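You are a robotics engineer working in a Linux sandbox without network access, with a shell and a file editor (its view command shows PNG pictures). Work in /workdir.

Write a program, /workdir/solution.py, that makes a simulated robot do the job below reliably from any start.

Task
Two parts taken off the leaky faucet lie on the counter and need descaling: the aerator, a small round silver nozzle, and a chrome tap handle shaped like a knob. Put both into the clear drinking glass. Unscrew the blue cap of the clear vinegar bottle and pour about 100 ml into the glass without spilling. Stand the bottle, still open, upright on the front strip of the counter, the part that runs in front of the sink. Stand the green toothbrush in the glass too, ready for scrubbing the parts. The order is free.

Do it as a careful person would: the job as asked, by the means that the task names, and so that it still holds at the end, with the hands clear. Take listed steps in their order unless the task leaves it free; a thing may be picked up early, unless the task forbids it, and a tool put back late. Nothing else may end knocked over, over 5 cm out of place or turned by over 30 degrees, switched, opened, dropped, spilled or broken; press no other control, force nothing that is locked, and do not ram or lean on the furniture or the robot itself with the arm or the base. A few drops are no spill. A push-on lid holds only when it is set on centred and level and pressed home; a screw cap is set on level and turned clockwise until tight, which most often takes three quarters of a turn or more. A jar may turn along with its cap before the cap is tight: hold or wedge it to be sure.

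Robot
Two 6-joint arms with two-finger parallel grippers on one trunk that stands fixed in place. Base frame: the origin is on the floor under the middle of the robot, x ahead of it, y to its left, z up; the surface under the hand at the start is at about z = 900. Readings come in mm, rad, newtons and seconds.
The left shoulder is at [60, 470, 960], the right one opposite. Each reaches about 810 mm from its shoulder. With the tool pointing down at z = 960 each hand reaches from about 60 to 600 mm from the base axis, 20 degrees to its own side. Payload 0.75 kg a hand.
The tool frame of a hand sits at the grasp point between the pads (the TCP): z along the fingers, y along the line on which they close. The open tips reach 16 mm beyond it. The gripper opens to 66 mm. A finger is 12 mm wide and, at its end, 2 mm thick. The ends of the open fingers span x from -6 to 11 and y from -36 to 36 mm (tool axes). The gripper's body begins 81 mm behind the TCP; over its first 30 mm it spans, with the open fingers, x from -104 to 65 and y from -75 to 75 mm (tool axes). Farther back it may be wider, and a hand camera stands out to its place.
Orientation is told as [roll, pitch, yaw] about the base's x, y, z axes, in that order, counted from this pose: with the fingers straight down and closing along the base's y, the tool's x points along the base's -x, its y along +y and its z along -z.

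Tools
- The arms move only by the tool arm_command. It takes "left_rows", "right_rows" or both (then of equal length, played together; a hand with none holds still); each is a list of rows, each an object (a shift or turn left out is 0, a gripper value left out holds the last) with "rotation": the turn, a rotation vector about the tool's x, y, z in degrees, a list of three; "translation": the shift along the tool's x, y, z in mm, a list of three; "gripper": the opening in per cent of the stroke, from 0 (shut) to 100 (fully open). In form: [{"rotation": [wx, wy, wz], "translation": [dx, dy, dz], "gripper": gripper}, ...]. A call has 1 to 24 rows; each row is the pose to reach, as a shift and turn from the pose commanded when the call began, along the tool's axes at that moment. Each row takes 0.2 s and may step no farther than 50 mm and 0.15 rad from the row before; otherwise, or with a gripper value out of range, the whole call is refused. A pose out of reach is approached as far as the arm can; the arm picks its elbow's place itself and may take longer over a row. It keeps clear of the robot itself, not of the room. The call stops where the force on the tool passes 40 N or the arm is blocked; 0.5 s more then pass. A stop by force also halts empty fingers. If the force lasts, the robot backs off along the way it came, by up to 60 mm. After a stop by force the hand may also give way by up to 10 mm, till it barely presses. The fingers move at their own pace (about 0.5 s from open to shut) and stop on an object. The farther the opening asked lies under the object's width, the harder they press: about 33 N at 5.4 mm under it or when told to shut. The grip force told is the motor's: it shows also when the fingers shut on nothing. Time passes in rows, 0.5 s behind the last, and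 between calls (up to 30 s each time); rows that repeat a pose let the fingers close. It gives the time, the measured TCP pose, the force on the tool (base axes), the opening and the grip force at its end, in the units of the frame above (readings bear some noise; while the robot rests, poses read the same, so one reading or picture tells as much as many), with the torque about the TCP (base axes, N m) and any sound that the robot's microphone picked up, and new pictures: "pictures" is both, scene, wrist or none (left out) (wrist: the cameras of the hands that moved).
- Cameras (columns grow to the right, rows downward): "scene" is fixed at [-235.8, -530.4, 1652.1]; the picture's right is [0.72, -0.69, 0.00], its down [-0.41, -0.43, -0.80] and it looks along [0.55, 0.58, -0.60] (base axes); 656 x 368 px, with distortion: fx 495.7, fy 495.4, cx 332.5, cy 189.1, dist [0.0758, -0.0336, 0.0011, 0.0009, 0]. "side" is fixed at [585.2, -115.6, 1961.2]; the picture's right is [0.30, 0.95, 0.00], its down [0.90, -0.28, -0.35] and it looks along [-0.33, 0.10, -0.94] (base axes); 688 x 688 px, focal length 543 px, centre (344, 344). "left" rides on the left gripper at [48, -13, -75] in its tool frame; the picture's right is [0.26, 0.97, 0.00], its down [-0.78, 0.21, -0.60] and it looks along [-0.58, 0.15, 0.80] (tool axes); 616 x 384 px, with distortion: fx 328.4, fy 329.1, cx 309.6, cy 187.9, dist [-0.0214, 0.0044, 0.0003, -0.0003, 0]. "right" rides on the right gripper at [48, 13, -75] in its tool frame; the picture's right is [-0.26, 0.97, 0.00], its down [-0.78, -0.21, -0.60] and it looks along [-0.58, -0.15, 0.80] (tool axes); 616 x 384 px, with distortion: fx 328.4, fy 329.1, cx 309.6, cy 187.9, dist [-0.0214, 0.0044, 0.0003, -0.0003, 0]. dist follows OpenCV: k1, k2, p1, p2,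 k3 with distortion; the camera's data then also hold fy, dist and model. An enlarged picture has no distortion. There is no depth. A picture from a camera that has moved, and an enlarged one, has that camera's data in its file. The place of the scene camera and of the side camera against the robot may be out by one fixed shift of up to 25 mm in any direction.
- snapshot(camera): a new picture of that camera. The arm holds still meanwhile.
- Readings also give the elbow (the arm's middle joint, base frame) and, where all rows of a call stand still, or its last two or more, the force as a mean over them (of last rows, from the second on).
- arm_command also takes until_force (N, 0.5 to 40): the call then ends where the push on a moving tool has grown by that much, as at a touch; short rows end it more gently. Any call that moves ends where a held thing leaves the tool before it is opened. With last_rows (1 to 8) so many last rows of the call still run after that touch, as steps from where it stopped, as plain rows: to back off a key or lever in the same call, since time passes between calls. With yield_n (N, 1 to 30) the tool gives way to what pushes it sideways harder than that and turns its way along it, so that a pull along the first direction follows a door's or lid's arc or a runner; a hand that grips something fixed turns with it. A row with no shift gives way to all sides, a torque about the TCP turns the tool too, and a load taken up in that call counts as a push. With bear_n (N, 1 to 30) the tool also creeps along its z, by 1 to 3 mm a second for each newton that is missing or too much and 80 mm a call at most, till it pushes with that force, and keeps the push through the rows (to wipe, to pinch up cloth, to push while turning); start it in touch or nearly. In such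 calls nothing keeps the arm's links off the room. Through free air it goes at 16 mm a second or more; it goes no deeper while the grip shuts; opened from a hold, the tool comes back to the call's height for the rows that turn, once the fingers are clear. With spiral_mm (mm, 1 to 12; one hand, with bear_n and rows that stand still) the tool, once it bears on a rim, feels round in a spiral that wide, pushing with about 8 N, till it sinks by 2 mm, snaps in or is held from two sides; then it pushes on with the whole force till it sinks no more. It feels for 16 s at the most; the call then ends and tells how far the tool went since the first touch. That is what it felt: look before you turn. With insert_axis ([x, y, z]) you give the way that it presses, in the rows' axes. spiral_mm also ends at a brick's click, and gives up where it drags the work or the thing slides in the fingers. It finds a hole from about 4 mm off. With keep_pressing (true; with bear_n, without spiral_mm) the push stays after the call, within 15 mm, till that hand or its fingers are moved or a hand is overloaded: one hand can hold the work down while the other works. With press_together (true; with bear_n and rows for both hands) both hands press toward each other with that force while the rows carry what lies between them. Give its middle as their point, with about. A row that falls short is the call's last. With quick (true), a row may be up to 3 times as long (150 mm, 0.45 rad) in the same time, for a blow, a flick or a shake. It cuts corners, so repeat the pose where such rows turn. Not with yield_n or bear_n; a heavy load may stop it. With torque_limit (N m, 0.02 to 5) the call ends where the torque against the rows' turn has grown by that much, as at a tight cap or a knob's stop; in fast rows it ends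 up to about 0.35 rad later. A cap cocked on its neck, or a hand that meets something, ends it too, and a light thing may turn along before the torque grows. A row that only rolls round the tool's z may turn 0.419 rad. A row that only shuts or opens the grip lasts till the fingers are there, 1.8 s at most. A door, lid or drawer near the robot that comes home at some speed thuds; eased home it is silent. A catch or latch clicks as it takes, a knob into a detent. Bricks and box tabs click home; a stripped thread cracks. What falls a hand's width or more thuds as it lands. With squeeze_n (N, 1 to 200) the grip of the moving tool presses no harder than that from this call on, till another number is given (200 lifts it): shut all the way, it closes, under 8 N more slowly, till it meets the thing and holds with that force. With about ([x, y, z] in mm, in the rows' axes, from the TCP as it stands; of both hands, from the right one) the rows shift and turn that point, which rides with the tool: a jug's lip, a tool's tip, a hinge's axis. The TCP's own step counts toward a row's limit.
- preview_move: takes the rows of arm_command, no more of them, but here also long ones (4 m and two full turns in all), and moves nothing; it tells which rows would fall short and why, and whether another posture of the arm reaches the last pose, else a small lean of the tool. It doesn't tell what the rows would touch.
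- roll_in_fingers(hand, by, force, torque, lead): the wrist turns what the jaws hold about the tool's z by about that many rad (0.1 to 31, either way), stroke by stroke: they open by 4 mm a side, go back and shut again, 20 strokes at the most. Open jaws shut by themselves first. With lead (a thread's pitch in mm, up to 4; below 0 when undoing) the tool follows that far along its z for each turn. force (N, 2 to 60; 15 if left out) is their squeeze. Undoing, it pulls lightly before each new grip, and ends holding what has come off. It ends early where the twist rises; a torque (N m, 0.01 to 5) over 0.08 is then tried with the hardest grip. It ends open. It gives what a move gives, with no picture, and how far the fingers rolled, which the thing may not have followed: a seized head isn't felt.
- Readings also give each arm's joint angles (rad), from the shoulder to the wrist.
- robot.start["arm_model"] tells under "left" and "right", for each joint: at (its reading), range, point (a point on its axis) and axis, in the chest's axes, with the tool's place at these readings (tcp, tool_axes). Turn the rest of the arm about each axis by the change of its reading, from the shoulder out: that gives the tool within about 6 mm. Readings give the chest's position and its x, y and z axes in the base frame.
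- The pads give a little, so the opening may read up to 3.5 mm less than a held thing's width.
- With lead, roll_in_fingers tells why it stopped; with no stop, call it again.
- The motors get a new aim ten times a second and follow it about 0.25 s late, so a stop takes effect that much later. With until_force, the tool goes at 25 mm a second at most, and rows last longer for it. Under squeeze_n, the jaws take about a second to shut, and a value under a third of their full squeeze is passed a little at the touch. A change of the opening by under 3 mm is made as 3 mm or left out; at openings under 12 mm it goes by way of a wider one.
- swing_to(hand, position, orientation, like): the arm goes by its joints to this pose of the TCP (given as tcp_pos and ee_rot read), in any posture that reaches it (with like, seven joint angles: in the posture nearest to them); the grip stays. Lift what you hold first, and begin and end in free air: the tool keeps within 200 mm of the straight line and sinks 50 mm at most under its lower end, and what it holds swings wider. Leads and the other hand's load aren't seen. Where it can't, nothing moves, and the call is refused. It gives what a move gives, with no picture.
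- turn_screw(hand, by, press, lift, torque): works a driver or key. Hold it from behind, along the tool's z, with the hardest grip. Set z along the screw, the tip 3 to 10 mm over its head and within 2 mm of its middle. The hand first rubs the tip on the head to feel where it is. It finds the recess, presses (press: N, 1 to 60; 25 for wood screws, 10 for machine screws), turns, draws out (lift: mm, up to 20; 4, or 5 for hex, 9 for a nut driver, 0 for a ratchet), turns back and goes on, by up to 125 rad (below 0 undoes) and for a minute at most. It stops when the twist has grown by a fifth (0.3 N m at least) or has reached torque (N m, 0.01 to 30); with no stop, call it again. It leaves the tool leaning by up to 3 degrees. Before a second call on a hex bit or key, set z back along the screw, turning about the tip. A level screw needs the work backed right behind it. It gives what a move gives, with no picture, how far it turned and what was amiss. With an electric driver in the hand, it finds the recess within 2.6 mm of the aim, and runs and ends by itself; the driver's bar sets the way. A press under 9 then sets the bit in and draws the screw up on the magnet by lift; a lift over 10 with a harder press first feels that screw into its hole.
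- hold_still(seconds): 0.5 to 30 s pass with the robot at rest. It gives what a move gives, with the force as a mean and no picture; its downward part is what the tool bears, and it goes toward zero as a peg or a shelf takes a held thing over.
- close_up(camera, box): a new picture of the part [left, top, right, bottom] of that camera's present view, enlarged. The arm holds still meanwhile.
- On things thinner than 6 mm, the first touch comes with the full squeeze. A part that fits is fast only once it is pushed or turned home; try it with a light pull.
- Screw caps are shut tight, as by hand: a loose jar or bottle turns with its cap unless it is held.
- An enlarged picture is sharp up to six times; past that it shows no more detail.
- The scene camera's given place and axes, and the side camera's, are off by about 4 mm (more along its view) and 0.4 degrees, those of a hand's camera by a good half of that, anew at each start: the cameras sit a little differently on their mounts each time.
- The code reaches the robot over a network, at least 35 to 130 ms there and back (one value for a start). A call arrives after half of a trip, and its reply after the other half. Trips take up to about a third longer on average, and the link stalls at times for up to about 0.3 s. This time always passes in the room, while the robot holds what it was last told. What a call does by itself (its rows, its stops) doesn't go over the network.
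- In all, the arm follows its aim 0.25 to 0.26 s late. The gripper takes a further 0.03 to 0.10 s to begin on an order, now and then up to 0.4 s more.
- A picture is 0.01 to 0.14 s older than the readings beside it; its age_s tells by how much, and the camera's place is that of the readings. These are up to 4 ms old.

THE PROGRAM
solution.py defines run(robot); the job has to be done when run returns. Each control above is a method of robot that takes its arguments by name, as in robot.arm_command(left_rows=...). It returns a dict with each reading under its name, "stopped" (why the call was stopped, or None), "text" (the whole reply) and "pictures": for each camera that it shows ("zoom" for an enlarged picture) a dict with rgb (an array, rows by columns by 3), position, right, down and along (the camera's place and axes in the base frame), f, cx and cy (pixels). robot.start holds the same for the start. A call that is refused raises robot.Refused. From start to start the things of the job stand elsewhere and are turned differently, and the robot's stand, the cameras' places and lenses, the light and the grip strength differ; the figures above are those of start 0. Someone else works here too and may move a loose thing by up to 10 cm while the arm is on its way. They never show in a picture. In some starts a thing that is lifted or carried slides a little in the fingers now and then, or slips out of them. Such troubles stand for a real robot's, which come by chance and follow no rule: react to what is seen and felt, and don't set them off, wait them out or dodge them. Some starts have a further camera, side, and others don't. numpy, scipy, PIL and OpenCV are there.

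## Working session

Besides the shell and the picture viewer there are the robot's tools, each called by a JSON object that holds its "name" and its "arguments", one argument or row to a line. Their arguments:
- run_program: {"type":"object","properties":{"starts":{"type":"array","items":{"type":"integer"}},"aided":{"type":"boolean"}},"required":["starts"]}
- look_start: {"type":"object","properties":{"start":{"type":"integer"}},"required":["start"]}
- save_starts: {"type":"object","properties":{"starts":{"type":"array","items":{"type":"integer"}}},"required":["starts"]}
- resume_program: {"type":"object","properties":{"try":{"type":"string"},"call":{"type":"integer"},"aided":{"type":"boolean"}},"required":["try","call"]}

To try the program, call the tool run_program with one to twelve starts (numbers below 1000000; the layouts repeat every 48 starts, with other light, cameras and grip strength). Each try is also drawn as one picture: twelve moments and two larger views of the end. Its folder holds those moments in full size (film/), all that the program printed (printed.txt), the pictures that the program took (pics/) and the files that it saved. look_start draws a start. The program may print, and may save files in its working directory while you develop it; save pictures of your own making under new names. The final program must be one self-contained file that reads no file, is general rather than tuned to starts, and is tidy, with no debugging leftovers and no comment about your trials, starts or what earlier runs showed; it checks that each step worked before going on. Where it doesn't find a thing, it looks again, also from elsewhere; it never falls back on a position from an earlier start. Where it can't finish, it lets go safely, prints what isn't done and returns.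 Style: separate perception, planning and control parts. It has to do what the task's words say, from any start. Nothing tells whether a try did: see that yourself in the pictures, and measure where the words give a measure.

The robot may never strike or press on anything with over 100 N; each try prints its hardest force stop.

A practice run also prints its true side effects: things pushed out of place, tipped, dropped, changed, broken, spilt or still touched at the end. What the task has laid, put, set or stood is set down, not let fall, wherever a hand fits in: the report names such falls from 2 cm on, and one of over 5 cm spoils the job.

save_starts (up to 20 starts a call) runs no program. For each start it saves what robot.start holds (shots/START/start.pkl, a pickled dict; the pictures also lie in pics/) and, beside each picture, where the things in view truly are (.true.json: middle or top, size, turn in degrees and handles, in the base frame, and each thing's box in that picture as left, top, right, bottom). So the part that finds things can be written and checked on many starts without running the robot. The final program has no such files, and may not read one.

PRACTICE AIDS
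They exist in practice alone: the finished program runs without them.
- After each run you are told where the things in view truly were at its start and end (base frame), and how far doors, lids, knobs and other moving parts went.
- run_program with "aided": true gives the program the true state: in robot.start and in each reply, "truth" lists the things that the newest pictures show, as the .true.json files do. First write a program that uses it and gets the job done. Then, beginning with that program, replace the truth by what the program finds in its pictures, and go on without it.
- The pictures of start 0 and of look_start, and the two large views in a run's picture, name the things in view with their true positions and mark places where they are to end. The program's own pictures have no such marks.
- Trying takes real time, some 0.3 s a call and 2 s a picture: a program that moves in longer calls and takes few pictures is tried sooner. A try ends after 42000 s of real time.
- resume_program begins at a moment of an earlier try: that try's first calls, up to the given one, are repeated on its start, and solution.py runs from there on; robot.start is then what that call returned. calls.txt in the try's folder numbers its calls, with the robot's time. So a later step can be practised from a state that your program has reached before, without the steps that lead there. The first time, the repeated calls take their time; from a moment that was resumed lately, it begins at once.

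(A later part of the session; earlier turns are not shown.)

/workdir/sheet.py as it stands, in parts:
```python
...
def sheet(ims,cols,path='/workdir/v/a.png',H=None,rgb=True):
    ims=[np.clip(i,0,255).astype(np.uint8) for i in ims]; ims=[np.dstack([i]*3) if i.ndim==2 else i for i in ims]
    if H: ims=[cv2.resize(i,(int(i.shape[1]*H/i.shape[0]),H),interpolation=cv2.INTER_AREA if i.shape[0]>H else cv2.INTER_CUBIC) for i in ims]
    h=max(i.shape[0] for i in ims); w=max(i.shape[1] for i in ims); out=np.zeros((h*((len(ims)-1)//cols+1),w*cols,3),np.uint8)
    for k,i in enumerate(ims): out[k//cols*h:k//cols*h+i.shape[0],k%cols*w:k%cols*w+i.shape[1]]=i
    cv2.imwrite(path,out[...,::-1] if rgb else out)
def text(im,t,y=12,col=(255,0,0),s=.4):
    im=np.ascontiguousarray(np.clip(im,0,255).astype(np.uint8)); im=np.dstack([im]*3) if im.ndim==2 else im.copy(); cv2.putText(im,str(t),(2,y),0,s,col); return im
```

```bash
cd /workdir && cat src/b_view.py src/c_find.py
```

```text
# ======================================================================================
# Perception
# ======================================================================================

def disc(radius):
    return cv2.getStructuringElement(cv2.MORPH_ELLIPSE, (2 * int(radius) + 1,) * 2)


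def blur(image, sigma):
    return cv2.GaussianBlur(image, (0, 0), sigma)


class Camera:
    """A hand camera; `skew` is the turn and shift by which it sits off its given mount."""

    def __init__(self, chain, picture, q):
        self.chain = chain
        self.skew = np.zeros(6)
        self.white = np.full(3, 180.0)      # the counter's colour as this camera sees it
        self.lens = Lens(self, picture, q)

    def pose(self, q, mount=None, errors=None):
        errors = np.r_[self.chain.error, self.skew] if errors is None else errors
        mount = self.lens.mount if mount is None else mount
        return self.chain.tool(q, errors[:12]) @ shift(errors[15:]) @ turn(errors[12:15]) @ mount


class Lens:
    """How a picture maps points in the camera's axes to pixels, and where it sits on the tool."""

    def __init__(self, camera, picture, q):
        given = shift(picture["position"])
        given[:3, :3] = np.c_[picture["right"], picture["down"], picture["along"]]
        self.mount = inv(camera.chain.as_read(q)) @ given
        self.focal = np.array([picture["f"], picture.get("fy", picture["f"])])
        self.centre = np.array([picture["cx"], picture["cy"]])
        self.dist = np.array(picture.get("dist", np.zeros(5)), float)
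        self.size = np.array(picture["rgb"].shape[1::-1])

    def pixels(self, points):
        depth = np.maximum(points[..., 2], 0.3 * norm(points))
        x, y = points[..., 0] / depth, points[..., 1] / depth
        k1, k2, p1, p2, k3 = self.dist
        r = x * x + y * y
        bulge = 1 + r * (k1 + r * (k2 + r * k3))
        bent = [x * bulge + 2 * p1 * x * y + p2 * (r + 2 * x * x), y * bulge + p1 * (r + 2 * y * y) + 2 * p2 * x * y]
        return np.stack(bent, -1) * self.focal + self.centre

    def rays(self, pixels):
        flat = ((pixels - self.centre) / self.focal).reshape(-1, 1, 2)
        flat = cv2.undistortPoints(flat, np.eye(3), self.dist).reshape(np.shape(pixels))
        return np.concatenate([flat, np.ones_like(flat[..., :1])], -1)


class View:
    """A picture with the pose that the present calibration gives it."""

    def __init__(self, camera, picture, q):
        self.camera, self.q, self.rgb = camera, q, picture["rgb"]
        self.lens = Lens(camera, picture, q)

    def pose(self, errors=None):
        return self.camera.pose(self.q, self.lens.mount, errors)

    @property
    def eye(self):
        return place(self.pose())

    def project(self, points, errors=None):
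        pose = self.pose(errors)
        return self.lens.pixels((points - place(pose)) @ pose[:3, :3])

    def rays(self, pixels):
        return self.lens.rays(pixels) @ self.pose()[:3, :3].T

    def on_level(self, pixels, z):
        rays = self.rays(pixels)
        return self.eye + rays * ((z - self.eye[2]) / rays[..., 2:])

    def scale(self, point):
        """Pixels per mm at that point."""
        pose = self.pose()
        return self.lens.focal[0] / max((point - place(pose)) @ pose[:3, 2], 30)

    def sample(self, image, points):
        """The image's values at an array (rows x columns x 3) of points; 0 outside the picture."""
        return cv2.remap(image, self.project(points).astype(np.float32), None, cv2.INTER_LINEAR)

    @cached_property
    def tone(self):
        """The colours relative to the counter's."""
        return (self.rgb / self.camera.white).astype(np.float32)

    @cached_property
    def grey(self):
        return self.tone.mean(2)

    def tint(self, channel):
        """How far one colour channel stands out over the other two."""
        tone = blur(self.tone, 0.6)
        return (tone[..., channel] - np.delete(tone, channel, 2).max(2)) / (tone[..., channel] + 0.1)

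    @cached_property
    def clear(self):
        """1 where the picture shows the counter or things on it, 0 on the robot, the floor and the walls."""
        dark = (self.grey < 0.5) & (self.tint(2) < 0.25) & (self.tint(1) < 0.15)
        dark = np.pad(cv2.morphologyEx(dark.astype(np.uint8), cv2.MORPH_OPEN, disc(3)), 1, constant_values=1)
        labels = cv2.connectedComponents(dark)[1]
        return 1 - cv2.dilate((labels == labels[0, 0]).astype(np.uint8), disc(2))[1:-1, 1:-1].astype(np.float32)

    @cached_property
    def odd(self):
        """How far each pixel's colour is off that of the plain counter around it, as a share."""
        small = cv2.resize(self.tone, None, fx=0.25, fy=0.25, interpolation=cv2.INTER_AREA)
        clear = cv2.resize(self.clear, small.shape[1::-1], interpolation=cv2.INTER_AREA) > 0.99
        ray = self.rays(self.lens.size / 2)
        sigma = 7 * self.lens.focal[0] * max(-ray[2], 0.4) / (self.eye[2] - COUNTER)
        plain = np.ones_like(small)
        for limit in (0.35, 0.15, 0.08):
            weight = (clear & (abs(small / plain - 1).max(2) < limit)).astype(np.float32)[..., None]
            plain = (blur(small * weight, sigma) + 0.01 * plain) / (blur(weight, sigma)[..., None] + 0.01)
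        return abs(blur(self.tone, 0.6) / cv2.resize(plain, self.grey.shape[::-1]) - 1).max(2)

    def past(self, outlines):
        """`clear`, less what lies behind the bodies with these outline points."""
        clear = self.clear.copy()
        for points in outlines:
            if ((points - self.eye) @ self.pose()[:3, 2]).min() > 20:
                cv2.fillConvexPoly(clear, cv2.convexHull(self.project(points).astype(np.int32)), 0)
        return clear


class Sheet:
    """A level grid of points, onto which pictures are laid to see things at their true size."""

    def __init__(self, low, high, z, step):
        self.low, self.step = np.array([*low[:2], z], float), step
        x, y = np.meshgrid(np.arange(low[0], high[0], step), np.arange(low[1], high[1], step), indexing="ij")
        self.points = np.dstack([x, y, np.full_like(x, z)])

    @classmethod
    def around(cls, middle, half, z, step):
        return cls(middle[:2] - half, middle[:2] + half + step / 2, z, step)

    def point(self, index):
        return self.low + self.step * np.array([*index, 0])

    def mean(self, image, inner, outer):
        """The image's mean over a ring around each point."""
        span = np.arange(-int(outer / self.step) - 1, int(outer / self.step) + 2) * self.step
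        radius = np.hypot(*np.meshgrid(span, span))
        ring = np.clip(np.minimum(outer - radius, radius - inner if inner else outer) / self.step + 0.5, 0, 1)
        return cv2.filter2D(image, -1, ring / ring.sum(), borderType=cv2.BORDER_CONSTANT)

    def peaks(self, score, least, spacing=25, most=4):
        """(point, score) of the highest local maxima."""
        top = np.argwhere((score > least) & (score == ndimage.maximum_filter(score, 2 * int(spacing / self.step) + 1)))
        found = []
        for i, j in sorted(top, key=lambda index: -score[tuple(index)])[:most]:
            patch = np.pad(score, 1, mode="edge")[i:i + 3, j:j + 3]
            offset = [(v[2] - v[0]) / max(4 * v[1] - 2 * v[0] - 2 * v[2], 1e-9) for v in (patch[:, 1], patch[1])]
            found.append((self.point(np.add([i, j], offset)), float(score[i, j])))
        return found


Sighting = namedtuple("Sighting", "view pixel score")
ZONE = np.array([(200.0, -560.0), (770.0, 640.0)])      # the part of the counter that the arms can work on
LEVEL = {"bottle": COUNTER + CAP_MIDDLE, "glass": RIM, "toothbrush": COUNTER + 7, "aerator": COUNTER + 5, "knob": COUNTER + 46}


def inside(point, zone):
    return ((point[..., :2] > zone[0]) & (point[..., :2] < zone[1])).all(-1)


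def patches(view, mask, z):
    """Each whole, unhidden patch of the mask: its middle pixel, its area and its outline laid on level z."""
    count, labels, stats, middles = cv2.connectedComponentsWithStats(ndimage.binary_fill_holes(mask).astype(np.uint8))
    blocked = set(labels[cv2.erode(view.clear, disc(1)) < 0.5])
    for label in range(1, count):
        if stats[label, 4] < 20 or view.rays(middles[label])[2] > -0.3:
            continue
        pixels = np.argwhere(labels == label)[:, ::-1].astype(float)
        if (pixels < 1).any() or (pixels > view.lens.size - 2).any():
            continue
        points = view.on_level(pixels, z)
        drop = (view.eye[2] - z) / view.lens.focal[0]
        areas = drop ** 2 / abs(view.rays(pixels)[:, 2]) ** 3
        yield points, areas, label in blocked


def spread(points, areas):
    """Middle, length, width and long axis of the rectangle that has the points' second moments."""
    middle = np.average(points, 0, areas)
    variances, axes = np.linalg.eigh(np.cov(points[:, :2].T, aweights=areas))
    width, length = np.sqrt(12 * np.maximum(variances, 0))
    return middle, length, width, np.array([*axes[:, 1], 0])


def find_caps(view, zone):
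    for points, areas, blocked in patches(view, view.tint(2) > 0.2, LEVEL["bottle"]):
        middle, length, width, _ = spread(points, areas)
        slant = norm((view.eye - middle)[:2]) / (view.eye - middle)[2]
        share = areas.sum() / (np.pi * 16 ** 2 + 32 * 20.5 * slant)
        if inside(middle, zone) and 0.75 < share < 1.25 and 23 < width < 34 and slant < 2 and not blocked:
            yield middle, 1.0


def green_grips(view, zone):
    """Middle and direction of each patch that looks like the toothbrush's green grip."""
    for points, areas, blocked in patches(view, view.tint(1) > 0.13, LEVEL["toothbrush"]):
        middle, length, width, axis = spread(points, areas)
        if inside(middle, zone) and 57 < length < 80 and 8 < width < 26 and not blocked:
            yield middle, axis


def find_grips(view, zone):
    return [(middle, 1.0) for middle, _ in green_grips(view, zone)]


def find_rims(view, zone):
    sheet = Sheet(zone[0] - 40, zone[1] + 40, RIM, 1.25)
    clear = view.sample(view.clear, sheet.points)
    grey = view.sample(view.grey, sheet.points)
    closed = cv2.morphologyEx(grey, cv2.MORPH_CLOSE, disc(3))
    line = np.clip((closed - grey) / (closed + 0.05), 0, 0.3) * clear
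    score = np.max([sheet.mean(line, radius - 1.2, radius + 1.2) for radius in (33.6, 34.6, 35.6)], 0)
    return sheet.peaks((score - sheet.mean(line, 38, 44)) / 0.2, 0.35)


FINDERS = {"bottle": find_caps, "glass": find_rims, "toothbrush": find_grips}


def fuse(views, sheet, outlines):
    """How odd each point of the sheet looks on average, and the weight of the views that show it."""
    total, weights = np.zeros((2, *sheet.points.shape[:2]), np.float32)
    for view in views:
        steep = unit(view.eye - sheet.points)[..., 2].astype(np.float32)
        weight = view.sample(view.past(outlines), sheet.points) * np.clip(steep, 0, 1) ** 2
        total += weight * view.sample(np.clip(view.odd - 0.06, 0, 0.3) / 0.3, sheet.points)
        weights += weight
    return total / (weights + 0.1), weights


def find_parts(views, kind, zone, outlines, step=1.5):
    """(point, score) of the places that look like the aerator or the knob's top."""
    inner, gap, outer = {"aerator": (12.5, 16, 26), "knob": (15, 23, 36)}[kind]
    sheet = Sheet(zone[0] - outer, zone[1] + outer, LEVEL[kind], step)
    odd, weights = fuse(views, sheet, outlines)
    shown = np.minimum(weights / 0.3, 1)
    around = sheet.mean(odd * shown, gap, outer) / np.maximum(sheet.mean(shown, gap, outer), 0.3)
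    score = blur(sheet.mean(odd, 0, inner) - 1.3 * around, 1.5 / step)
    return [(point, value) for point, value in sheet.peaks(score, 0.1, most=8) if inside(point, zone)]


def fin_direction(views, top, outlines):
    """The azimuth in which the knob's pointer stands out from its top."""
    angles, radii = np.meshgrid(np.arange(72) * deg(5), np.arange(19.0, 28), indexing="ij")
    points = top + heading(angles) * radii[..., None]
    total, weights = np.zeros((2, 72))
    for view in views:
        tone = view.sample(blur(view.tone, max(0.5, view.scale(top))), points)
        ridge = abs(2 * tone - np.roll(tone, 4, 0) - np.roll(tone, -4, 0)).max(2)
        shown = ndimage.minimum_filter1d(view.sample(view.past(outlines), points).min(1), 11, mode="wrap")
        weight = shown * unit(view.eye - top)[2] ** 4
        total += weight * np.minimum(ridge, 0.6).mean(1)
        weights += weight
    return deg(5) * ndimage.gaussian_filter1d(total / (weights + 0.3), 1.5, mode="wrap").argmax()


def brush_direction(seen, grip, outlines):
    """The azimuth from the toothbrush's green grip to its head."""
    axes = [axis for s in seen for _, axis in green_grips(s.view, grip[:2] + [[-8], [8]])]
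    angle = np.angle(np.exp(2j * azimuth(np.array(axes))).sum()) / 2
    reach, across = np.meshgrid(np.arange(66.0, 130, 2), np.arange(-24.0, 25, 2), indexing="ij")
    strength = []
    for toward in (angle, angle + np.pi):
        points = grip + heading(toward) * reach[..., None] + heading(toward + np.pi / 2) * across[..., None]
        odd = sum(s.view.sample(np.minimum(s.view.odd, 0.3) * s.view.past(outlines), points) for s in seen)
        strength.append(odd[abs(across) < 9].mean() - odd[abs(across) > 15].mean())
    return angle + np.pi * (strength[1] > strength[0])


def find_edge(views):
    """The x of the counter's front edge."""
    sheet = Sheet((150, -450), (560, 450), COUNTER, 3.0)
    bright = sum(view.sample((view.grey > 0.6) * view.clear, sheet.points) for view in views)
    rise = np.diff(np.median(bright, 1))
    return sheet.points[ndimage.gaussian_filter1d(rise, 1).argmax(), 0, 0] - 1.5


def find_sink(views, edge):
    """The y of the middle of the sink's basin, which is darker than its rim."""
    sheet = Sheet((edge + 345, -700), (edge + 460, 700), COUNTER, 4.0)
    greys = np.ma.array([view.sample(view.grey, sheet.points) for view in views],
                        mask=[view.sample(view.clear, sheet.points) < 0.99 for view in views])
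    across = np.ma.median(greys, (0, 1)).filled(1)
    apart = abs(np.arange(-75, 76) * sheet.step)
    score = np.correlate(np.minimum(across, 1), (apart > 260) * 1.0 - (apart > 210) * (apart < 252), "valid")
    return sheet.points[0, 75 + score.argmax(), 1]


def find_clutter(views, edge, outlines):
    """Points (n x 3) of whatever else stands on the counter: no view sees plain counter through them."""
    found, solid = [], True
    masks = [(view, view.past(outlines), cv2.erode((view.odd < 0.13).astype(np.float32), disc(1))) for view in views]
    for z in COUNTER + np.arange(5, 90, 10):
        sheet = Sheet((edge + 10, ZONE[0, 1]), ZONE[1] + 60, z, 8.0)
        shown = sum(view.sample(clear, sheet.points) for view, clear, _ in masks)
        free = sum(view.sample(clear * plain, sheet.points) for view, clear, plain in masks)
        solid = (shown > 2.5) & (free < np.maximum(0.9, 0.1 * shown)) & solid
        found.append(sheet.points[solid & (ndimage.uniform_filter(solid * 9.0, 3) > 3.5)])
        solid = ndimage.binary_dilation(solid)
    return np.vstack(found)


def find_ring(view, guess, reach, inner, outer):
    """Middle and score of the level pattern of concentric edges, within reach of the guess."""
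    sheet = Sheet.around(guess, reach + outer + 2, guess[2], outer / 40)
    grey = view.sample(blur(view.grey, max(0.5, 0.6 * view.scale(guess) * sheet.step)), sheet.points)
    along, across = np.gradient(blur(grey, 0.7))
    slope = (along + 1j * across) * cv2.erode(view.sample(view.clear, sheet.points), disc(3))
    edges = slope ** 2 / (abs(slope) ** 2 + 0.02 ** 2)
    offsets = np.add.outer(np.arange(-40, 41), 1j * np.arange(-40, 41)) * sheet.step
    ring = np.exp(2j * np.angle(offsets)) * (abs(offsets) >= inner) * (abs(offsets) <= outer)
    ring /= abs(ring).sum()
    score = sum(cv2.filter2D(part(edges).copy(), -1, part(ring).copy()) for part in (np.real, np.imag))
    return (sheet.peaks(score * (norm(sheet.points - guess) < reach), 0, most=1) or [(guess, 0.0)])[0]


def fit_blue(view, points, steady=30.0):
    """The shift that lays the outline of a convex blue body (given as points) on the picture's, and the share that fits."""
    blue = blur(np.clip(view.tint(2), 0, 0.35), 1.0)
    middle = points.mean(0)
    size = cv2.contourArea(cv2.convexHull(view.project(points).astype(np.float32)))
    count, _, stats, middles = cv2.connectedComponentsWithStats(ndimage.binary_fill_holes(blue > 0.15).astype(np.uint8))
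    blobs = [middles[i] for i in range(1, count) if stats[i, 2] * stats[i, 3] > 0.3 * size and stats[i, 4] < 3 * size]
    if not blobs:
        return np.zeros(3), 0.0
    ray = unit(view.rays(min(blobs, key=lambda pixel: norm(pixel - view.project(middle)))))
    moved, pixel = view.eye + ray * norm(middle - view.eye) - middle, view.scale(middle)
    for reach in (7.0, 4.0, 2.0, 1.2):
        hull = cv2.convexHull(view.project(points + moved).astype(np.float32))[:, 0]
        hull = np.vstack([hull, hull[:1]])
        run = np.r_[0, np.cumsum(norm(np.diff(hull, axis=0)))]
        line = np.stack([np.interp(np.arange(90) * run[-1] / 90, run, column) for column in hull.T], -1)
        normals = unit(np.roll(line, -1, 0) - np.roll(line, 1, 0))[:, ::-1] * [1, -1]
        normals *= np.sign(((line - line.mean(0)) * normals).sum())
        probes = line[:, None] + normals[:, None] * np.linspace(-1, 1, 41)[:, None] * max(reach * pixel, 4)
        profiles = cv2.remap(blue, probes.astype(np.float32), None, cv2.INTER_LINEAR, borderMode=cv2.BORDER_REPLICATE)
        steepest = ndimage.gaussian_filter1d(profiles, 1.5, axis=1, order=1).argmin(1)
        good = (np.ptp(profiles, axis=1) > 0.12) & (steepest % 40 > 0)
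        extents = (probes[np.arange(90), steepest] * normals).sum(1)[good]

        def misses(x):
            return np.r_[((view.project(points + x) @ normals[good].T).max(0) - extents) / pixel, x @ ray / steady]

        fit = least_squares(misses, moved, loss="cauchy", f_scale=reach / 4, max_nfev=12)
        moved = fit.x
    return moved, (abs(fit.fun[:-1]) < 0.6).sum() / 90


def liquid_in(view, glass):
    """The ml in the glass, and how distinct the edge of the surface is: it is darker and bluer than the counter."""
    levels = np.arange(GLASS_FLOOR - 2, RIM - 25, 0.5)
    radii = np.interp(levels - COUNTER, *GLASS.T) - GLASS_WALL
    tone = np.log(blur(view.tone, max(0.5, 0.4 * view.scale(place(glass)))) + 0.05)
    tinge = tone[..., 2] - tone[..., 0] - 0.3 * tone.mean(2)
    steps = []
    for side in (1, -1):
        around = side * heading(azimuth(place(glass) - view.eye) + deg(np.arange(-56, 57, 4)))
        wall = view.sample(tinge, place(glass) + UP * (levels - COUNTER)[:, None, None] + around * radii[:, None, None])
        steps.append(np.median(-side * ndimage.gaussian_filter1d(wall, 3.5, axis=0, order=1, mode="nearest"), 1) * 9)
    both = np.sqrt(np.prod(ndimage.gaussian_filter1d(np.maximum(steps, 0), 3, axis=1), 0))
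    volumes = np.cumsum(np.pi * radii ** 2 * 0.5 * (levels > GLASS_FLOOR)) / 1000
    return volumes[both.argmax()], both.max()


def stir_in(view, before, glass):
    """How much the fine pattern on the glass's floor has changed since the earlier picture."""
    sheet = Sheet.around(place(glass), 26, GLASS_FLOOR, 0.5)
    now, then = (each.sample(blur(np.log(each.grey + 0.05), max(0.5, 0.4 * each.scale(place(glass)))), sheet.points) for each in (view, before))
    change = now - then
    return np.percentile(abs(change - blur(change, 5))[norm((sheet.points - place(glass))[..., :2]) < 23], 98)


def sightings(views, kind, zone=ZONE):
    return [Sighting(view, view.project(point), score) for view in views for point, score in FINDERS[kind](view, zone)]


def agree(seen, z, tolerance):
    """The place on level z that most views agree on, with their sightings."""
    if not seen:
        return None, []
    points = np.array([s.view.on_level(s.pixel, z) for s in seen])
    best = (0, None, [])
    for middle in points:
        for _ in range(2):
            apart = norm(points - middle)
            nearest = {id(seen[i].view): i for i in np.argsort(-apart) if apart[i] < tolerance}
            members = list(nearest.values())
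            middle = np.median(points[members], 0)
        support = sum(seen[i].score for i in members)
        if support > best[0]:
            best = (support, middle, [seen[i] for i in members])
    return best[1:]


def fingertips(views):
    """Pixels of the open fingers' outer corners, from pictures with differing backgrounds."""
    bright = blur(np.percentile([view.grey for view in views], 85, axis=0).astype(np.float32), 0.5)
    lens, found = views[0].lens, []
    guesses = lens.pixels(carry(inv(lens.mount), TIPS))
    for guess, other in zip(guesses, guesses[::-1]):
        x, y = np.meshgrid(*(np.arange(-22, 22, 0.2) + guess[:, None]))
        patch = cv2.remap(bright, x.astype(np.float32), y.astype(np.float32), cv2.INTER_LINEAR)
        finger = patch < np.percentile(patch, [10, 90]).mean()
        labels = ndimage.label(finger)[0]
        finger = labels == np.bincount(labels[finger]).argmax()
        corner = np.c_[x[finger], y[finger]]
        toward = unit(other - guess)
        found.append(corner[np.argmax(corner @ (toward + np.array([toward[1], -toward[0]]) * np.sign(toward[0]) * 1.3))])
    return np.array(found)


TIPS = np.array([(8.25, 33.1, 16.0), (8.25, -33.1, 16.0)])
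ERROR_SPREAD = np.r_[deg([0.35, 0.55, 0.35, 2.2, 1.6, 2.4, 0.4, 0.6, 0.6]), 4, 3, 3, deg([0.2, 0.2, 0.2]), 2, 2, 2]
ERROR_FREE = deg([(-15, 10, 85, 0, 85, 0), (15, 10, 85, 0, 85, 0), (0, 40, 55, 0, 85, 0), (0, 10, 55, 0, 115, 0)])


def calibrate(cameras, tips, marks):
    """Fit the arms' and cameras' errors so that all sightings of each mark (point, sightings, noise) meet.

    The errors are taken to be small where the hand points down in front of its shoulder (ERROR_FREE).
    """
    tables = []
    for camera in cameras:
        own = [(index, s, noise) for index, (_, seen, noise) in enumerate(marks) for s in seen if s.view.camera is camera]
        tables.append([np.array(column) for column in zip(*[
            (index, s.view.q, s.view.lens.mount, s.view.lens.rays(s.pixel)[:2], noise) for index, s, noise in own])])
    start = np.array([point for point, _, _ in marks])
    count = len(ERROR_SPREAD) * len(cameras)

    def unpack(x):
        return x[:count].reshape(len(cameras), -1) * ERROR_SPREAD, start + np.pad(x[count:].reshape(-1, 2), ((0, 0), (0, 1)))

    def residuals(x, softness):
        errors, points = unpack(x)
        misses, priors = [], [x[:count]]
        for camera, error, table, tip in zip(cameras, errors, tables, tips):
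            priors.append(place(camera.chain.tool(ERROR_FREE, error) - camera.chain.as_read(ERROR_FREE)).ravel() / 3.5)
            mount = shift(error[15:]) @ turn(error[12:15]) @ camera.lens.mount
            misses.append((camera.lens.pixels(carry(inv(mount), TIPS)) - tip) / 1.5)
            if table:
                index, q, mounts, flat, noise = table
                local = carry(inv(camera.pose(q, mounts, error)), points[index, None])[:, 0]
                misses.append((local[:, :2] / local[:, 2:] - flat) * camera.lens.focal / noise[:, None])
        misses = np.vstack(misses)
        size = norm(misses)[:, None] / softness + 1e-9
        return np.r_[(misses * np.sqrt(np.log1p(size ** 2)) / size).ravel(), np.concatenate(priors)]

    x = np.r_[np.ravel([np.r_[camera.chain.error, camera.skew] / ERROR_SPREAD for camera in cameras]), np.zeros(2 * len(marks))]
    for softness in (20.0, 6.0, 2.0):
        x = least_squares(residuals, x, args=(softness,), max_nfev=12, ftol=1e-3).x
    errors, points = unpack(x)
    for camera, error in zip(cameras, errors):
        camera.chain.error, camera.skew = error[:12], error[12:]
    return points


BLUE_TOP = lathe(np.array([(200.5, 16.0), (220, 16.0), (CAP_TOP, 15.0)]), 48)
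BLUE_COLLAR = lathe(np.array([(COLLAR - 1, 16.0), (COLLAR + 2, 16.0)]), 48)
RINGS = {"glass": (RIM, 32.5, 36.5), "knob": (COUNTER + 47, 8, 17), "aerator": (COUNTER + 10, 9, 13.5)}


def near(point, reach):
    return point[:2] + [[-reach], [reach]]


class Scene:
    """What is known of the counter and of the things that stand on it."""

    def __init__(self):
        self.things = {}
        self.clutter = np.empty((0, 3))
        self.edge = self.sink = None
        self.capped = True

    def points(self, but=()):
        return [carry(pose, SHAPES[kind]) for kind, pose in self.things.items() if kind not in but]

    def outlines(self, but=()):
        return [(points[:, None] + 6 * heading(np.arange(4) * np.pi / 2)).reshape(-1, 3) for points in self.points(but)]

    def landmark(self, kind):
        """The point of the thing that a close look is aimed at."""
        return place(self.things[kind]) * [1, 1, 0] + UP * LEVEL[kind]

    def learn(self, cameras, views):
        """Calibrate the arms on a survey's pictures, and map the counter."""
        tips = []
        for camera in cameras:
            own = [view for view in views if view.camera is camera]
            colours = np.concatenate([view.rgb[::4, ::4].reshape(-1, 3) for view in own])
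            camera.white = np.median(colours[colours.sum(1) >= np.percentile(colours.sum(1), 75)], 0)
            tips.append(fingertips(own))
        seen = {kind: sightings(views, kind) for kind in FINDERS}
        for tolerance in (45, 8):
            marks = [(*agree(seen[kind], LEVEL[kind], tolerance), 0.3) for kind in seen]
            marks = [mark for mark in marks if len(mark[1]) > 2]
            if len(marks) < 2:
                raise Setback("too few things are in view")
            calibrate(cameras, tips, marks)
        self.edge = find_edge(views)
        self.sink = find_sink(views, self.edge)
        for kind in LEVEL:
            self.find(kind, views)
        clutter = find_clutter(views, self.edge, self.outlines())
        self.clutter = clutter[cKDTree(np.vstack(self.points())[:, :2]).query(clutter[:, :2])[0] > 25]

    def find(self, kind, views, zone=ZONE):
        """Look for the thing in these pictures; tells whether it was found."""
        others, toward = self.outlines(but=[kind]), 0.0
        if kind in FINDERS:
            point, seen = agree(sightings(views, kind, zone), LEVEL[kind], 10)
            if len(seen) < 2:
                return False
            if kind == "toothbrush":
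                toward = brush_direction(seen, point, others)
        else:
            strip = np.clip(zone, (self.edge + 5, self.sink - 420), (self.edge + 320, self.sink + 420))
            point, score = max(find_parts(views, kind, strip, others), key=lambda peak: peak[1], default=(None, 0))
            if score < 0.25:
                return False
            if kind == "knob":
                toward = fin_direction(views, point, others)
        self.things[kind] = standing(point, toward)
        return True

    def refine(self, kind, view):
        """Correct the thing's place by a close picture of it; tells whether it is still about there."""
        pose = self.things[kind]
        if kind == "bottle":
            moved, share = fit_blue(view, carry(pose, BLUE_TOP if self.capped else BLUE_COLLAR))
            found, pose = share > 0.4 and abs(moved[2]) < 15, standing(place(pose) + moved)
        elif kind == "toothbrush":
            grips = list(green_grips(view, near(place(pose), 25)))
            found = bool(grips) and abs(grips[0][1] @ pose[:3, 0]) > 0.97
            if found:
                pose = standing(grips[0][0], azimuth(grips[0][1] * (grips[0][1] @ pose[:3, 0])))
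        else:
            z, inner, outer = RINGS[kind]
            point, score = find_ring(view, place(pose) + UP * (z - COUNTER), 22, inner, outer)
            found, pose = score > 0.15, standing(point, azimuth(pose[:3, 0]))
        if found:
            self.things[kind] = pose
        return found
```

{"name": "run_program", "arguments": {
  "starts": [0]
}}

```text
start 0: the program ran to its end; ended at 230 s after 173 calls; force stops 0; side effects: vinegar is still touched; picture: runs/026_start0/film.png
truly, at the start (base frame, mm): aerator middle [295.0, -256.0, 905.0], turned 157.0 degrees; glass middle [434.0, -65.0, 955.0], turned -43.0 degrees; cold tap handle middle [427.0, -187.0, 924.0], turned 129.0 degrees; vinegar bottle middle [413.0, 64.0, 1009.0], turned -51.0 degrees; counter front strip top [385.0, -100.0, 900.0], turned -90.0 degrees; toothbrush middle [345.0, 217.0, 908.0], turned 114.0 degrees; scrubbing brush middle [560.0, 388.0, 942.0], turned -87.0 degrees; vinegar bottle cap middle [413.0, 64.0, 1113.0], turned -51.0 degrees
truly, at the end (base frame, mm): aerator middle [295.0, -256.0, 905.0], turned 157.0 degrees; glass middle [433.0, -66.0, 955.0], turned -43.0 degrees; cold tap handle middle [427.0, -187.0, 924.0], turned 129.0 degrees; vinegar bottle middle [494.0, -11.0, 1071.0], turned -49.0 degrees; counter front strip top [385.0, -100.0, 900.0], turned -90.0 degrees; toothbrush middle [345.0, 217.0, 908.0], turned 114.0 degrees; vinegar bottle cap middle [435.0, -430.0, 908.0], turned 1.0 degrees; spout outlet middle [856.0, -144.0, 1037.0], turned to 0.0 degrees (shut 0.0, open 0.0); sink stopper middle [725.0, 285.0, 913.0], turned -90.0 degrees; scrubbing brush middle [560.0, 388.0, 942.0], turned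 -87.0 degrees; swing spout middle [936.0, -119.0, 1021.0], turned to 17.0 degrees (shut -60.0, open 60.0)
truly, parts that move: right sink cupboard door turns from 0 (shut) to 100 (open) degrees: 0 at the start, 0 to 0 on the way, 0 at the end; spout outlet turns from 0 (shut) to 0 (open) degrees: 0 at the start, 0 to 0 on the way, 0 at the end; swing spout turns from -60 (shut) to 60 (open) degrees: 17 at the start, 17 to 17 on the way, 17 at the end
Traceback (most recent call last):
  File "/workdir/devrun.py", line 7, in go
    try: ns['run'](r)
         ~~~~~~~~~^^^
  File "/tmp/sol_6063.py", line 1654, in run
    job.pour()
    ~~~~~~~~^^
  File "<string>", line 24, in g
  File "/tmp/sol_6063.py", line 1629, in pour
    pour.dose()
    ~~~~~~~~~^^
  File "<string>", line 24, in g
  File "/tmp/sol_6063.py", line 1373, in dose
    raise Setback("no vinegar is to be seen in the glass")
sol.Setback: no vinegar is to be seen in the glass
```

```bash
cd /workdir && ./lg 026_start0 'pour' | tail -70; ls runs/026_start0 runs/026_start0/pics | tail -50; cat sheet.py
```

```text
#116 pour 
 #116 line_up 
  #125 refine glass -> True P[435, -65, 900] yaw 0
 #127 fit_blue arr -> ([8.99, 12.34, -2.6] 0.567) 
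 #127 dose 
   #129 liquid_in P[435, -65, 900] -> (87.5 0.00432) 
  #129 look  -> ( 0) tilt 62.0 true 61.7 t=194.3
  #129 bout 100
    #130 liquid_in P[435, -65, 900] -> (90.4 0.00542) 
   #130 look  -> ( 0) tilt 62.0 true 61.7 t=194.3
    #132 liquid_in P[435, -65, 900] -> (89 0.00515) 
   #132 look  -> ( 0) tilt 63.6 true 63.0 t=195.7
   #132 stir_in P[435, -65, 900] -> 0.0414 
    #134 liquid_in P[435, -65, 900] -> (89 0.00426) 
   #134 look  -> ( 0) tilt 65.2 true 64.7 t=196.7
   #134 stir_in P[435, -65, 900] -> 0.0188 
    #136 liquid_in P[435, -65, 900] -> (89 0.00455) 
   #136 look  -> ( 0) tilt 66.8 true 66.5 t=197.8
   #136 stir_in P[435, -65, 900] -> 0.0317 
    #138 liquid_in P[435, -65, 900] -> (87.5 0.0044) 
   #138 look  -> ( 0) tilt 68.4 true 67.8 t=199.0
   #138 stir_in P[435, -65, 900] -> 0.0853 
    #140 liquid_in P[435, -65, 900] -> (86 0.0047) 
   #140 look  -> ( 0) tilt 70.0 true 69.4 t=200.0
    #142 liquid_in P[435, -65, 900] -> (86 0.00514) 
   #142 look  -> ( 0) tilt 71.6 true 71.2 t=201.2
    #144 liquid_in P[435, -65, 900] -> (89 0.00543) 
   #144 look  -> ( 0) tilt 73.2 true 72.7 t=202.2
    #146 liquid_in P[435, -65, 900] -> (89 0.00535) 
   #146 look  -> ( 0) tilt 74.6 true 74.2 t=203.3
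    #148 liquid_in P[435, -65, 900] -> (90.4 0.00509) 
   #148 look  -> ( 0) tilt 75.8 true 75.3 t=204.4
    #150 liquid_in P[435, -65, 900] -> (90.4 0.00454) 
   #150 look  -> ( 0) tilt 76.7 true 76.4 t=205.4
    #152 liquid_in P[435, -65, 900] -> (90.4 0.00452) 
   #152 look  -> ( 0) tilt 77.6 true 77.2 t=206.4
    #154 liquid_in P[435, -65, 900] -> (93.3 0.0052) 
   #154 look  -> ( 0) tilt 78.3 true 77.7 t=207.4
    #156 liquid_in P[435, -65, 900] -> (94.8 0.00541) 
   #156 look  -> ( 0) tilt 78.9 true 78.1 t=208.5
    #158 liquid_in P[435, -65, 900] -> (94.8 0.00435) 
   #158 look  -> ( 0) tilt 79.6 true 78.9 t=209.5
    #160 liquid_in P[435, -65, 900] -> (93.3 0.00376) 
   #160 look  -> ( 0) tilt 80.2 true 79.9 t=210.6
    #162 liquid_in P[435, -65, 900] -> (93.3 0.00351) 
   #162 look  -> ( 0) tilt 80.8 true 80.3 t=211.6
    #164 liquid_in P[435, -65, 900] -> (96.3 0.00402) 
   #164 look  -> ( 0) tilt 81.3 true 80.9 t=212.8
    #166 liquid_in P[435, -65, 900] -> (94.8 0.00363) 
   #166 look  -> ( 0) tilt 81.9 true 81.6 t=213.9
   #170 liquid_in P[435, -65, 900] -> (84.6 0.00508) 
  #170 look  -> ( 0) tilt 72.9 true 71.7 t=220.3
 !! dose Setback no vinegar is to be seen in the glass
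 #170 right 
!! pour Setback no vinegar is to be seen in the glass
Traceback (most recent call last):
  File "/workdir/devrun.py", line 7, in go
    try: ns['run'](r)
         ~~~~~~~~~^^^
  File "/tmp/sol_6063.py", line 1654, in run
    job.pour()
    ~~~~~~~~^^
  File "<string>", line 24, in g
  File "/tmp/sol_6063.py", line 1629, in pour
    pour.dose()
    ~~~~~~~~~^^
  File "<string>", line 24, in g
  File "/tmp/sol_6063.py", line 1373, in dose
    raise Setback("no vinegar is to be seen in the glass")
sol.Setback: no vinegar is to be seen in the glass
105_zoom.json
105_zoom.png
110_zoom.json
110_zoom.png
150_zoom.json
150_zoom.png
153_zoom.json
153_zoom.png
155_zoom.json
155_zoom.png
156_zoom.json
156_zoom.png
158_zoom.json
158_zoom.png
160_zoom.json
160_zoom.png
162_zoom.json
162_zoom.png
164_zoom.json
164_zoom.png
166_zoom.json
166_zoom.png
168_zoom.json
168_zoom.png
170_zoom.json
170_zoom.png
173_zoom.json
173_zoom.png
175_zoom.json
175_zoom.png
177_zoom.json
177_zoom.png
179_zoom.json
179_zoom.png
181_zoom.json
181_zoom.png
183_zoom.json
183_zoom.png
185_zoom.json
185_zoom.png
187_zoom.json
187_zoom.png
189_zoom.json
189_zoom.png
191_zoom.json
191_zoom.png
193_zoom.json
193_zoom.png
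198_zoom.json
198_zoom.png
import cv2,numpy as np
def sheet(ims,cols,path='/workdir/v/a.png',H=None,rgb=True):
    ims=[np.clip(i,0,255).astype(np.uint8) for i in ims]; ims=[np.dstack([i]*3) if i.ndim==2 else i for i in ims]
    if H: ims=[cv2.resize(i,(int(i.shape[1]*H/i.shape[0]),H),interpolation=cv2.INTER_AREA if i.shape[0]>H else cv2.INTER_CUBIC) for i in ims]
    h=max(i.shape[0] for i in ims); w=max(i.shape[1] for i in ims); out=np.zeros((h*((len(ims)-1)//cols+1),w*cols,3),np.uint8)
    for k,i in enumerate(ims): out[k//cols*h:k//cols*h+i.shape[0],k%cols*w:k%cols*w+i.shape[1]]=i
    cv2.imwrite(path,out[...,::-1] if rgb else out)
def text(im,t,y=12,col=(255,0,0),s=.4):
    im=np.ascontiguousarray(np.clip(im,0,255).astype(np.uint8)); im=np.dstack([im]*3) if im.ndim==2 else im.copy(); cv2.putText(im,str(t),(2,y),0,s,col); return im
```

```bash
cd /workdir && cat sv.py spy.py; python -c "
from sheet import *
from PIL import Image
ns=[150,153,155,156,158,160,162,164,166,175,183,187,189,191,193,198]
sheet([text(np.array(Image.open(f'runs/026_start0/pics/{n}_zoom.png').convert('RGB')),n,30,s=1) for n in ns],4,H=330)"
```

```text
from spy import *; from sheet import *
import types
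globals().update({k:v for k,v in module().items() if not k.startswith('__')})
LAY=pickle.load(open('/workdir/layouts.pkl','rb'))
STARTS=[7,23,32,35,41,53]; RUN="023"
NAMES={'cap':'vinegar bottle','bottle':'vinegar bottle','glass':'glass','aerator':'aerator','knob':'cold tap handle','toothbrush':'toothbrush'}
def truth(s,n): return np.array(LAY[s%48][NAMES[n]]['centre'])
def views(run):
    L=load(run); r=types.SimpleNamespace(start=L[0]['reply']); arms={h:Arm(r,h) for h in('left','right')}; V=[]
    for e in L[1:]:
        if isinstance(e['reply'],str): continue
        if 'clock' in e['reply'] and 'left_joint angles' in e['reply'] and e['name'] not in('snapshot','close_up'):
            for a in arms.values(): a.read(e['reply'])
        if e['name'] in('snapshot','close_up') and e['args']['camera'] in arms:
            a=arms[e['args']['camera']]; V.append(View(a.camera,list(e['reply']['pictures'].values())[0],a.q)); V[-1].hand=a.hand; V[-1].clock=e['reply'].get('clock',a.clock); V[-1].width=a.width
    return arms,V
def calibrated(run):
    import os
    arms,V=views(run); cams=[a.camera for a in arms.values()]
    for c in cams:
        px=np.concatenate([v.rgb[::4,::4].reshape(-1,3) for v in V if v.camera is c]); g=px.sum(1); c.white=np.median(px[g>=np.percentile(g,75)],0)
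    f=f'/workdir/runs/{run}/cal.pkl'
    if not os.path.exists(f):
        tips=[fingertips([v for v in V if v.camera is c]) for c in cams]; S={k:sightings(V,k) for k in('bottle','glass','toothbrush')}
        for tol in(45,8): calibrate(cams,tips,[(*agree(S[k],LEVEL[k],tol),.3) for k in S])
        pickle.dump([(c.chain.error,c.skew) for c in cams],open(f,'wb'))
    for c,e in zip(cams,pickle.load(open(f,'rb'))): c.chain.error,c.skew=e
    return arms,V
def learned(run):
    """arms, views (with .call), scene after the survey"""
    import os
    arms,V=views(run); f=f'/workdir/runs/{run}/learn.pkl'; cams=[a.camera for a in arms.values()]; sc=Scene()
    calls=[i for i,e in enumerate(load(run)) if e['name'] in('snapshot','close_up') and not isinstance(e['reply'],str) and e['args']['camera'] in arms]
    for v,c in zip(V,calls): v.call=c
    if not os.path.exists(f):
        sc.learn(cams,V[:18]); pickle.dump(([(c.chain.error,c.skew,c.white) for c in cams],sc.__dict__),open(f,'wb'))
    cal,sc.__dict__=pickle.load(open(f,'rb'))
    for c,e in zip(cams,cal): c.chain.error,c.skew,c.white=e
    return arms,{v.call:v for v in V},sc
"""dev: logs every call of a run, and replays logged calls"""
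import pickle,time,builtins,traceback,glob,os,numpy as np
np.set_printoptions(precision=1,suppress=True,linewidth=170)
def source(parts='*'):
    return ''.join(open(f).read() for f in sorted(glob.glob('/workdir/src/%s_*.py'%parts)))
def module(parts='*',extra=''):
    ns={'__name__':'sol'}; path='/tmp/sol_%d.py'%os.getpid(); open(path,'w').write(source(parts)+extra); exec(compile(open(path).read(),path,'exec'),ns); return ns
class End(BaseException): pass
class Spy:
    def __init__(s,robot,old=None,upto=0):
        s.robot=robot; s.old=old; s.upto=upto; s.start=old[0]['reply'] if old else robot.start; s.log=[dict(name='start',args={},reply=s.start)]
        s.Refused=robot.Refused if robot else type('Refused',(Exception,),{}); s.calls=0
    def __getattr__(s,name):
        def call(**k):
            n=len(s.log)
            if s.old and s.calls<s.upto:
                if n>=len(s.old): raise End()
                e=s.old[n]
                if e['name']!=name: print('replay differs at',n,e['name'],name); raise End()
                r=e['reply']
            elif s.robot is None: raise End()
            else:
                try: r=getattr(s.robot,name)(**k)
                except s.Refused as err: r=str(err)
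            s.log.append(dict(name=name,args=k,reply=r)); s.calls+=1
            if isinstance(r,str): raise s.Refused(r)
            return r
        return call
    def save(s): pickle.dump(s.log,open('log.pkl','wb'))
def load(run): return pickle.load(open(f'/workdir/runs/{run}/log.pkl','rb'))
```

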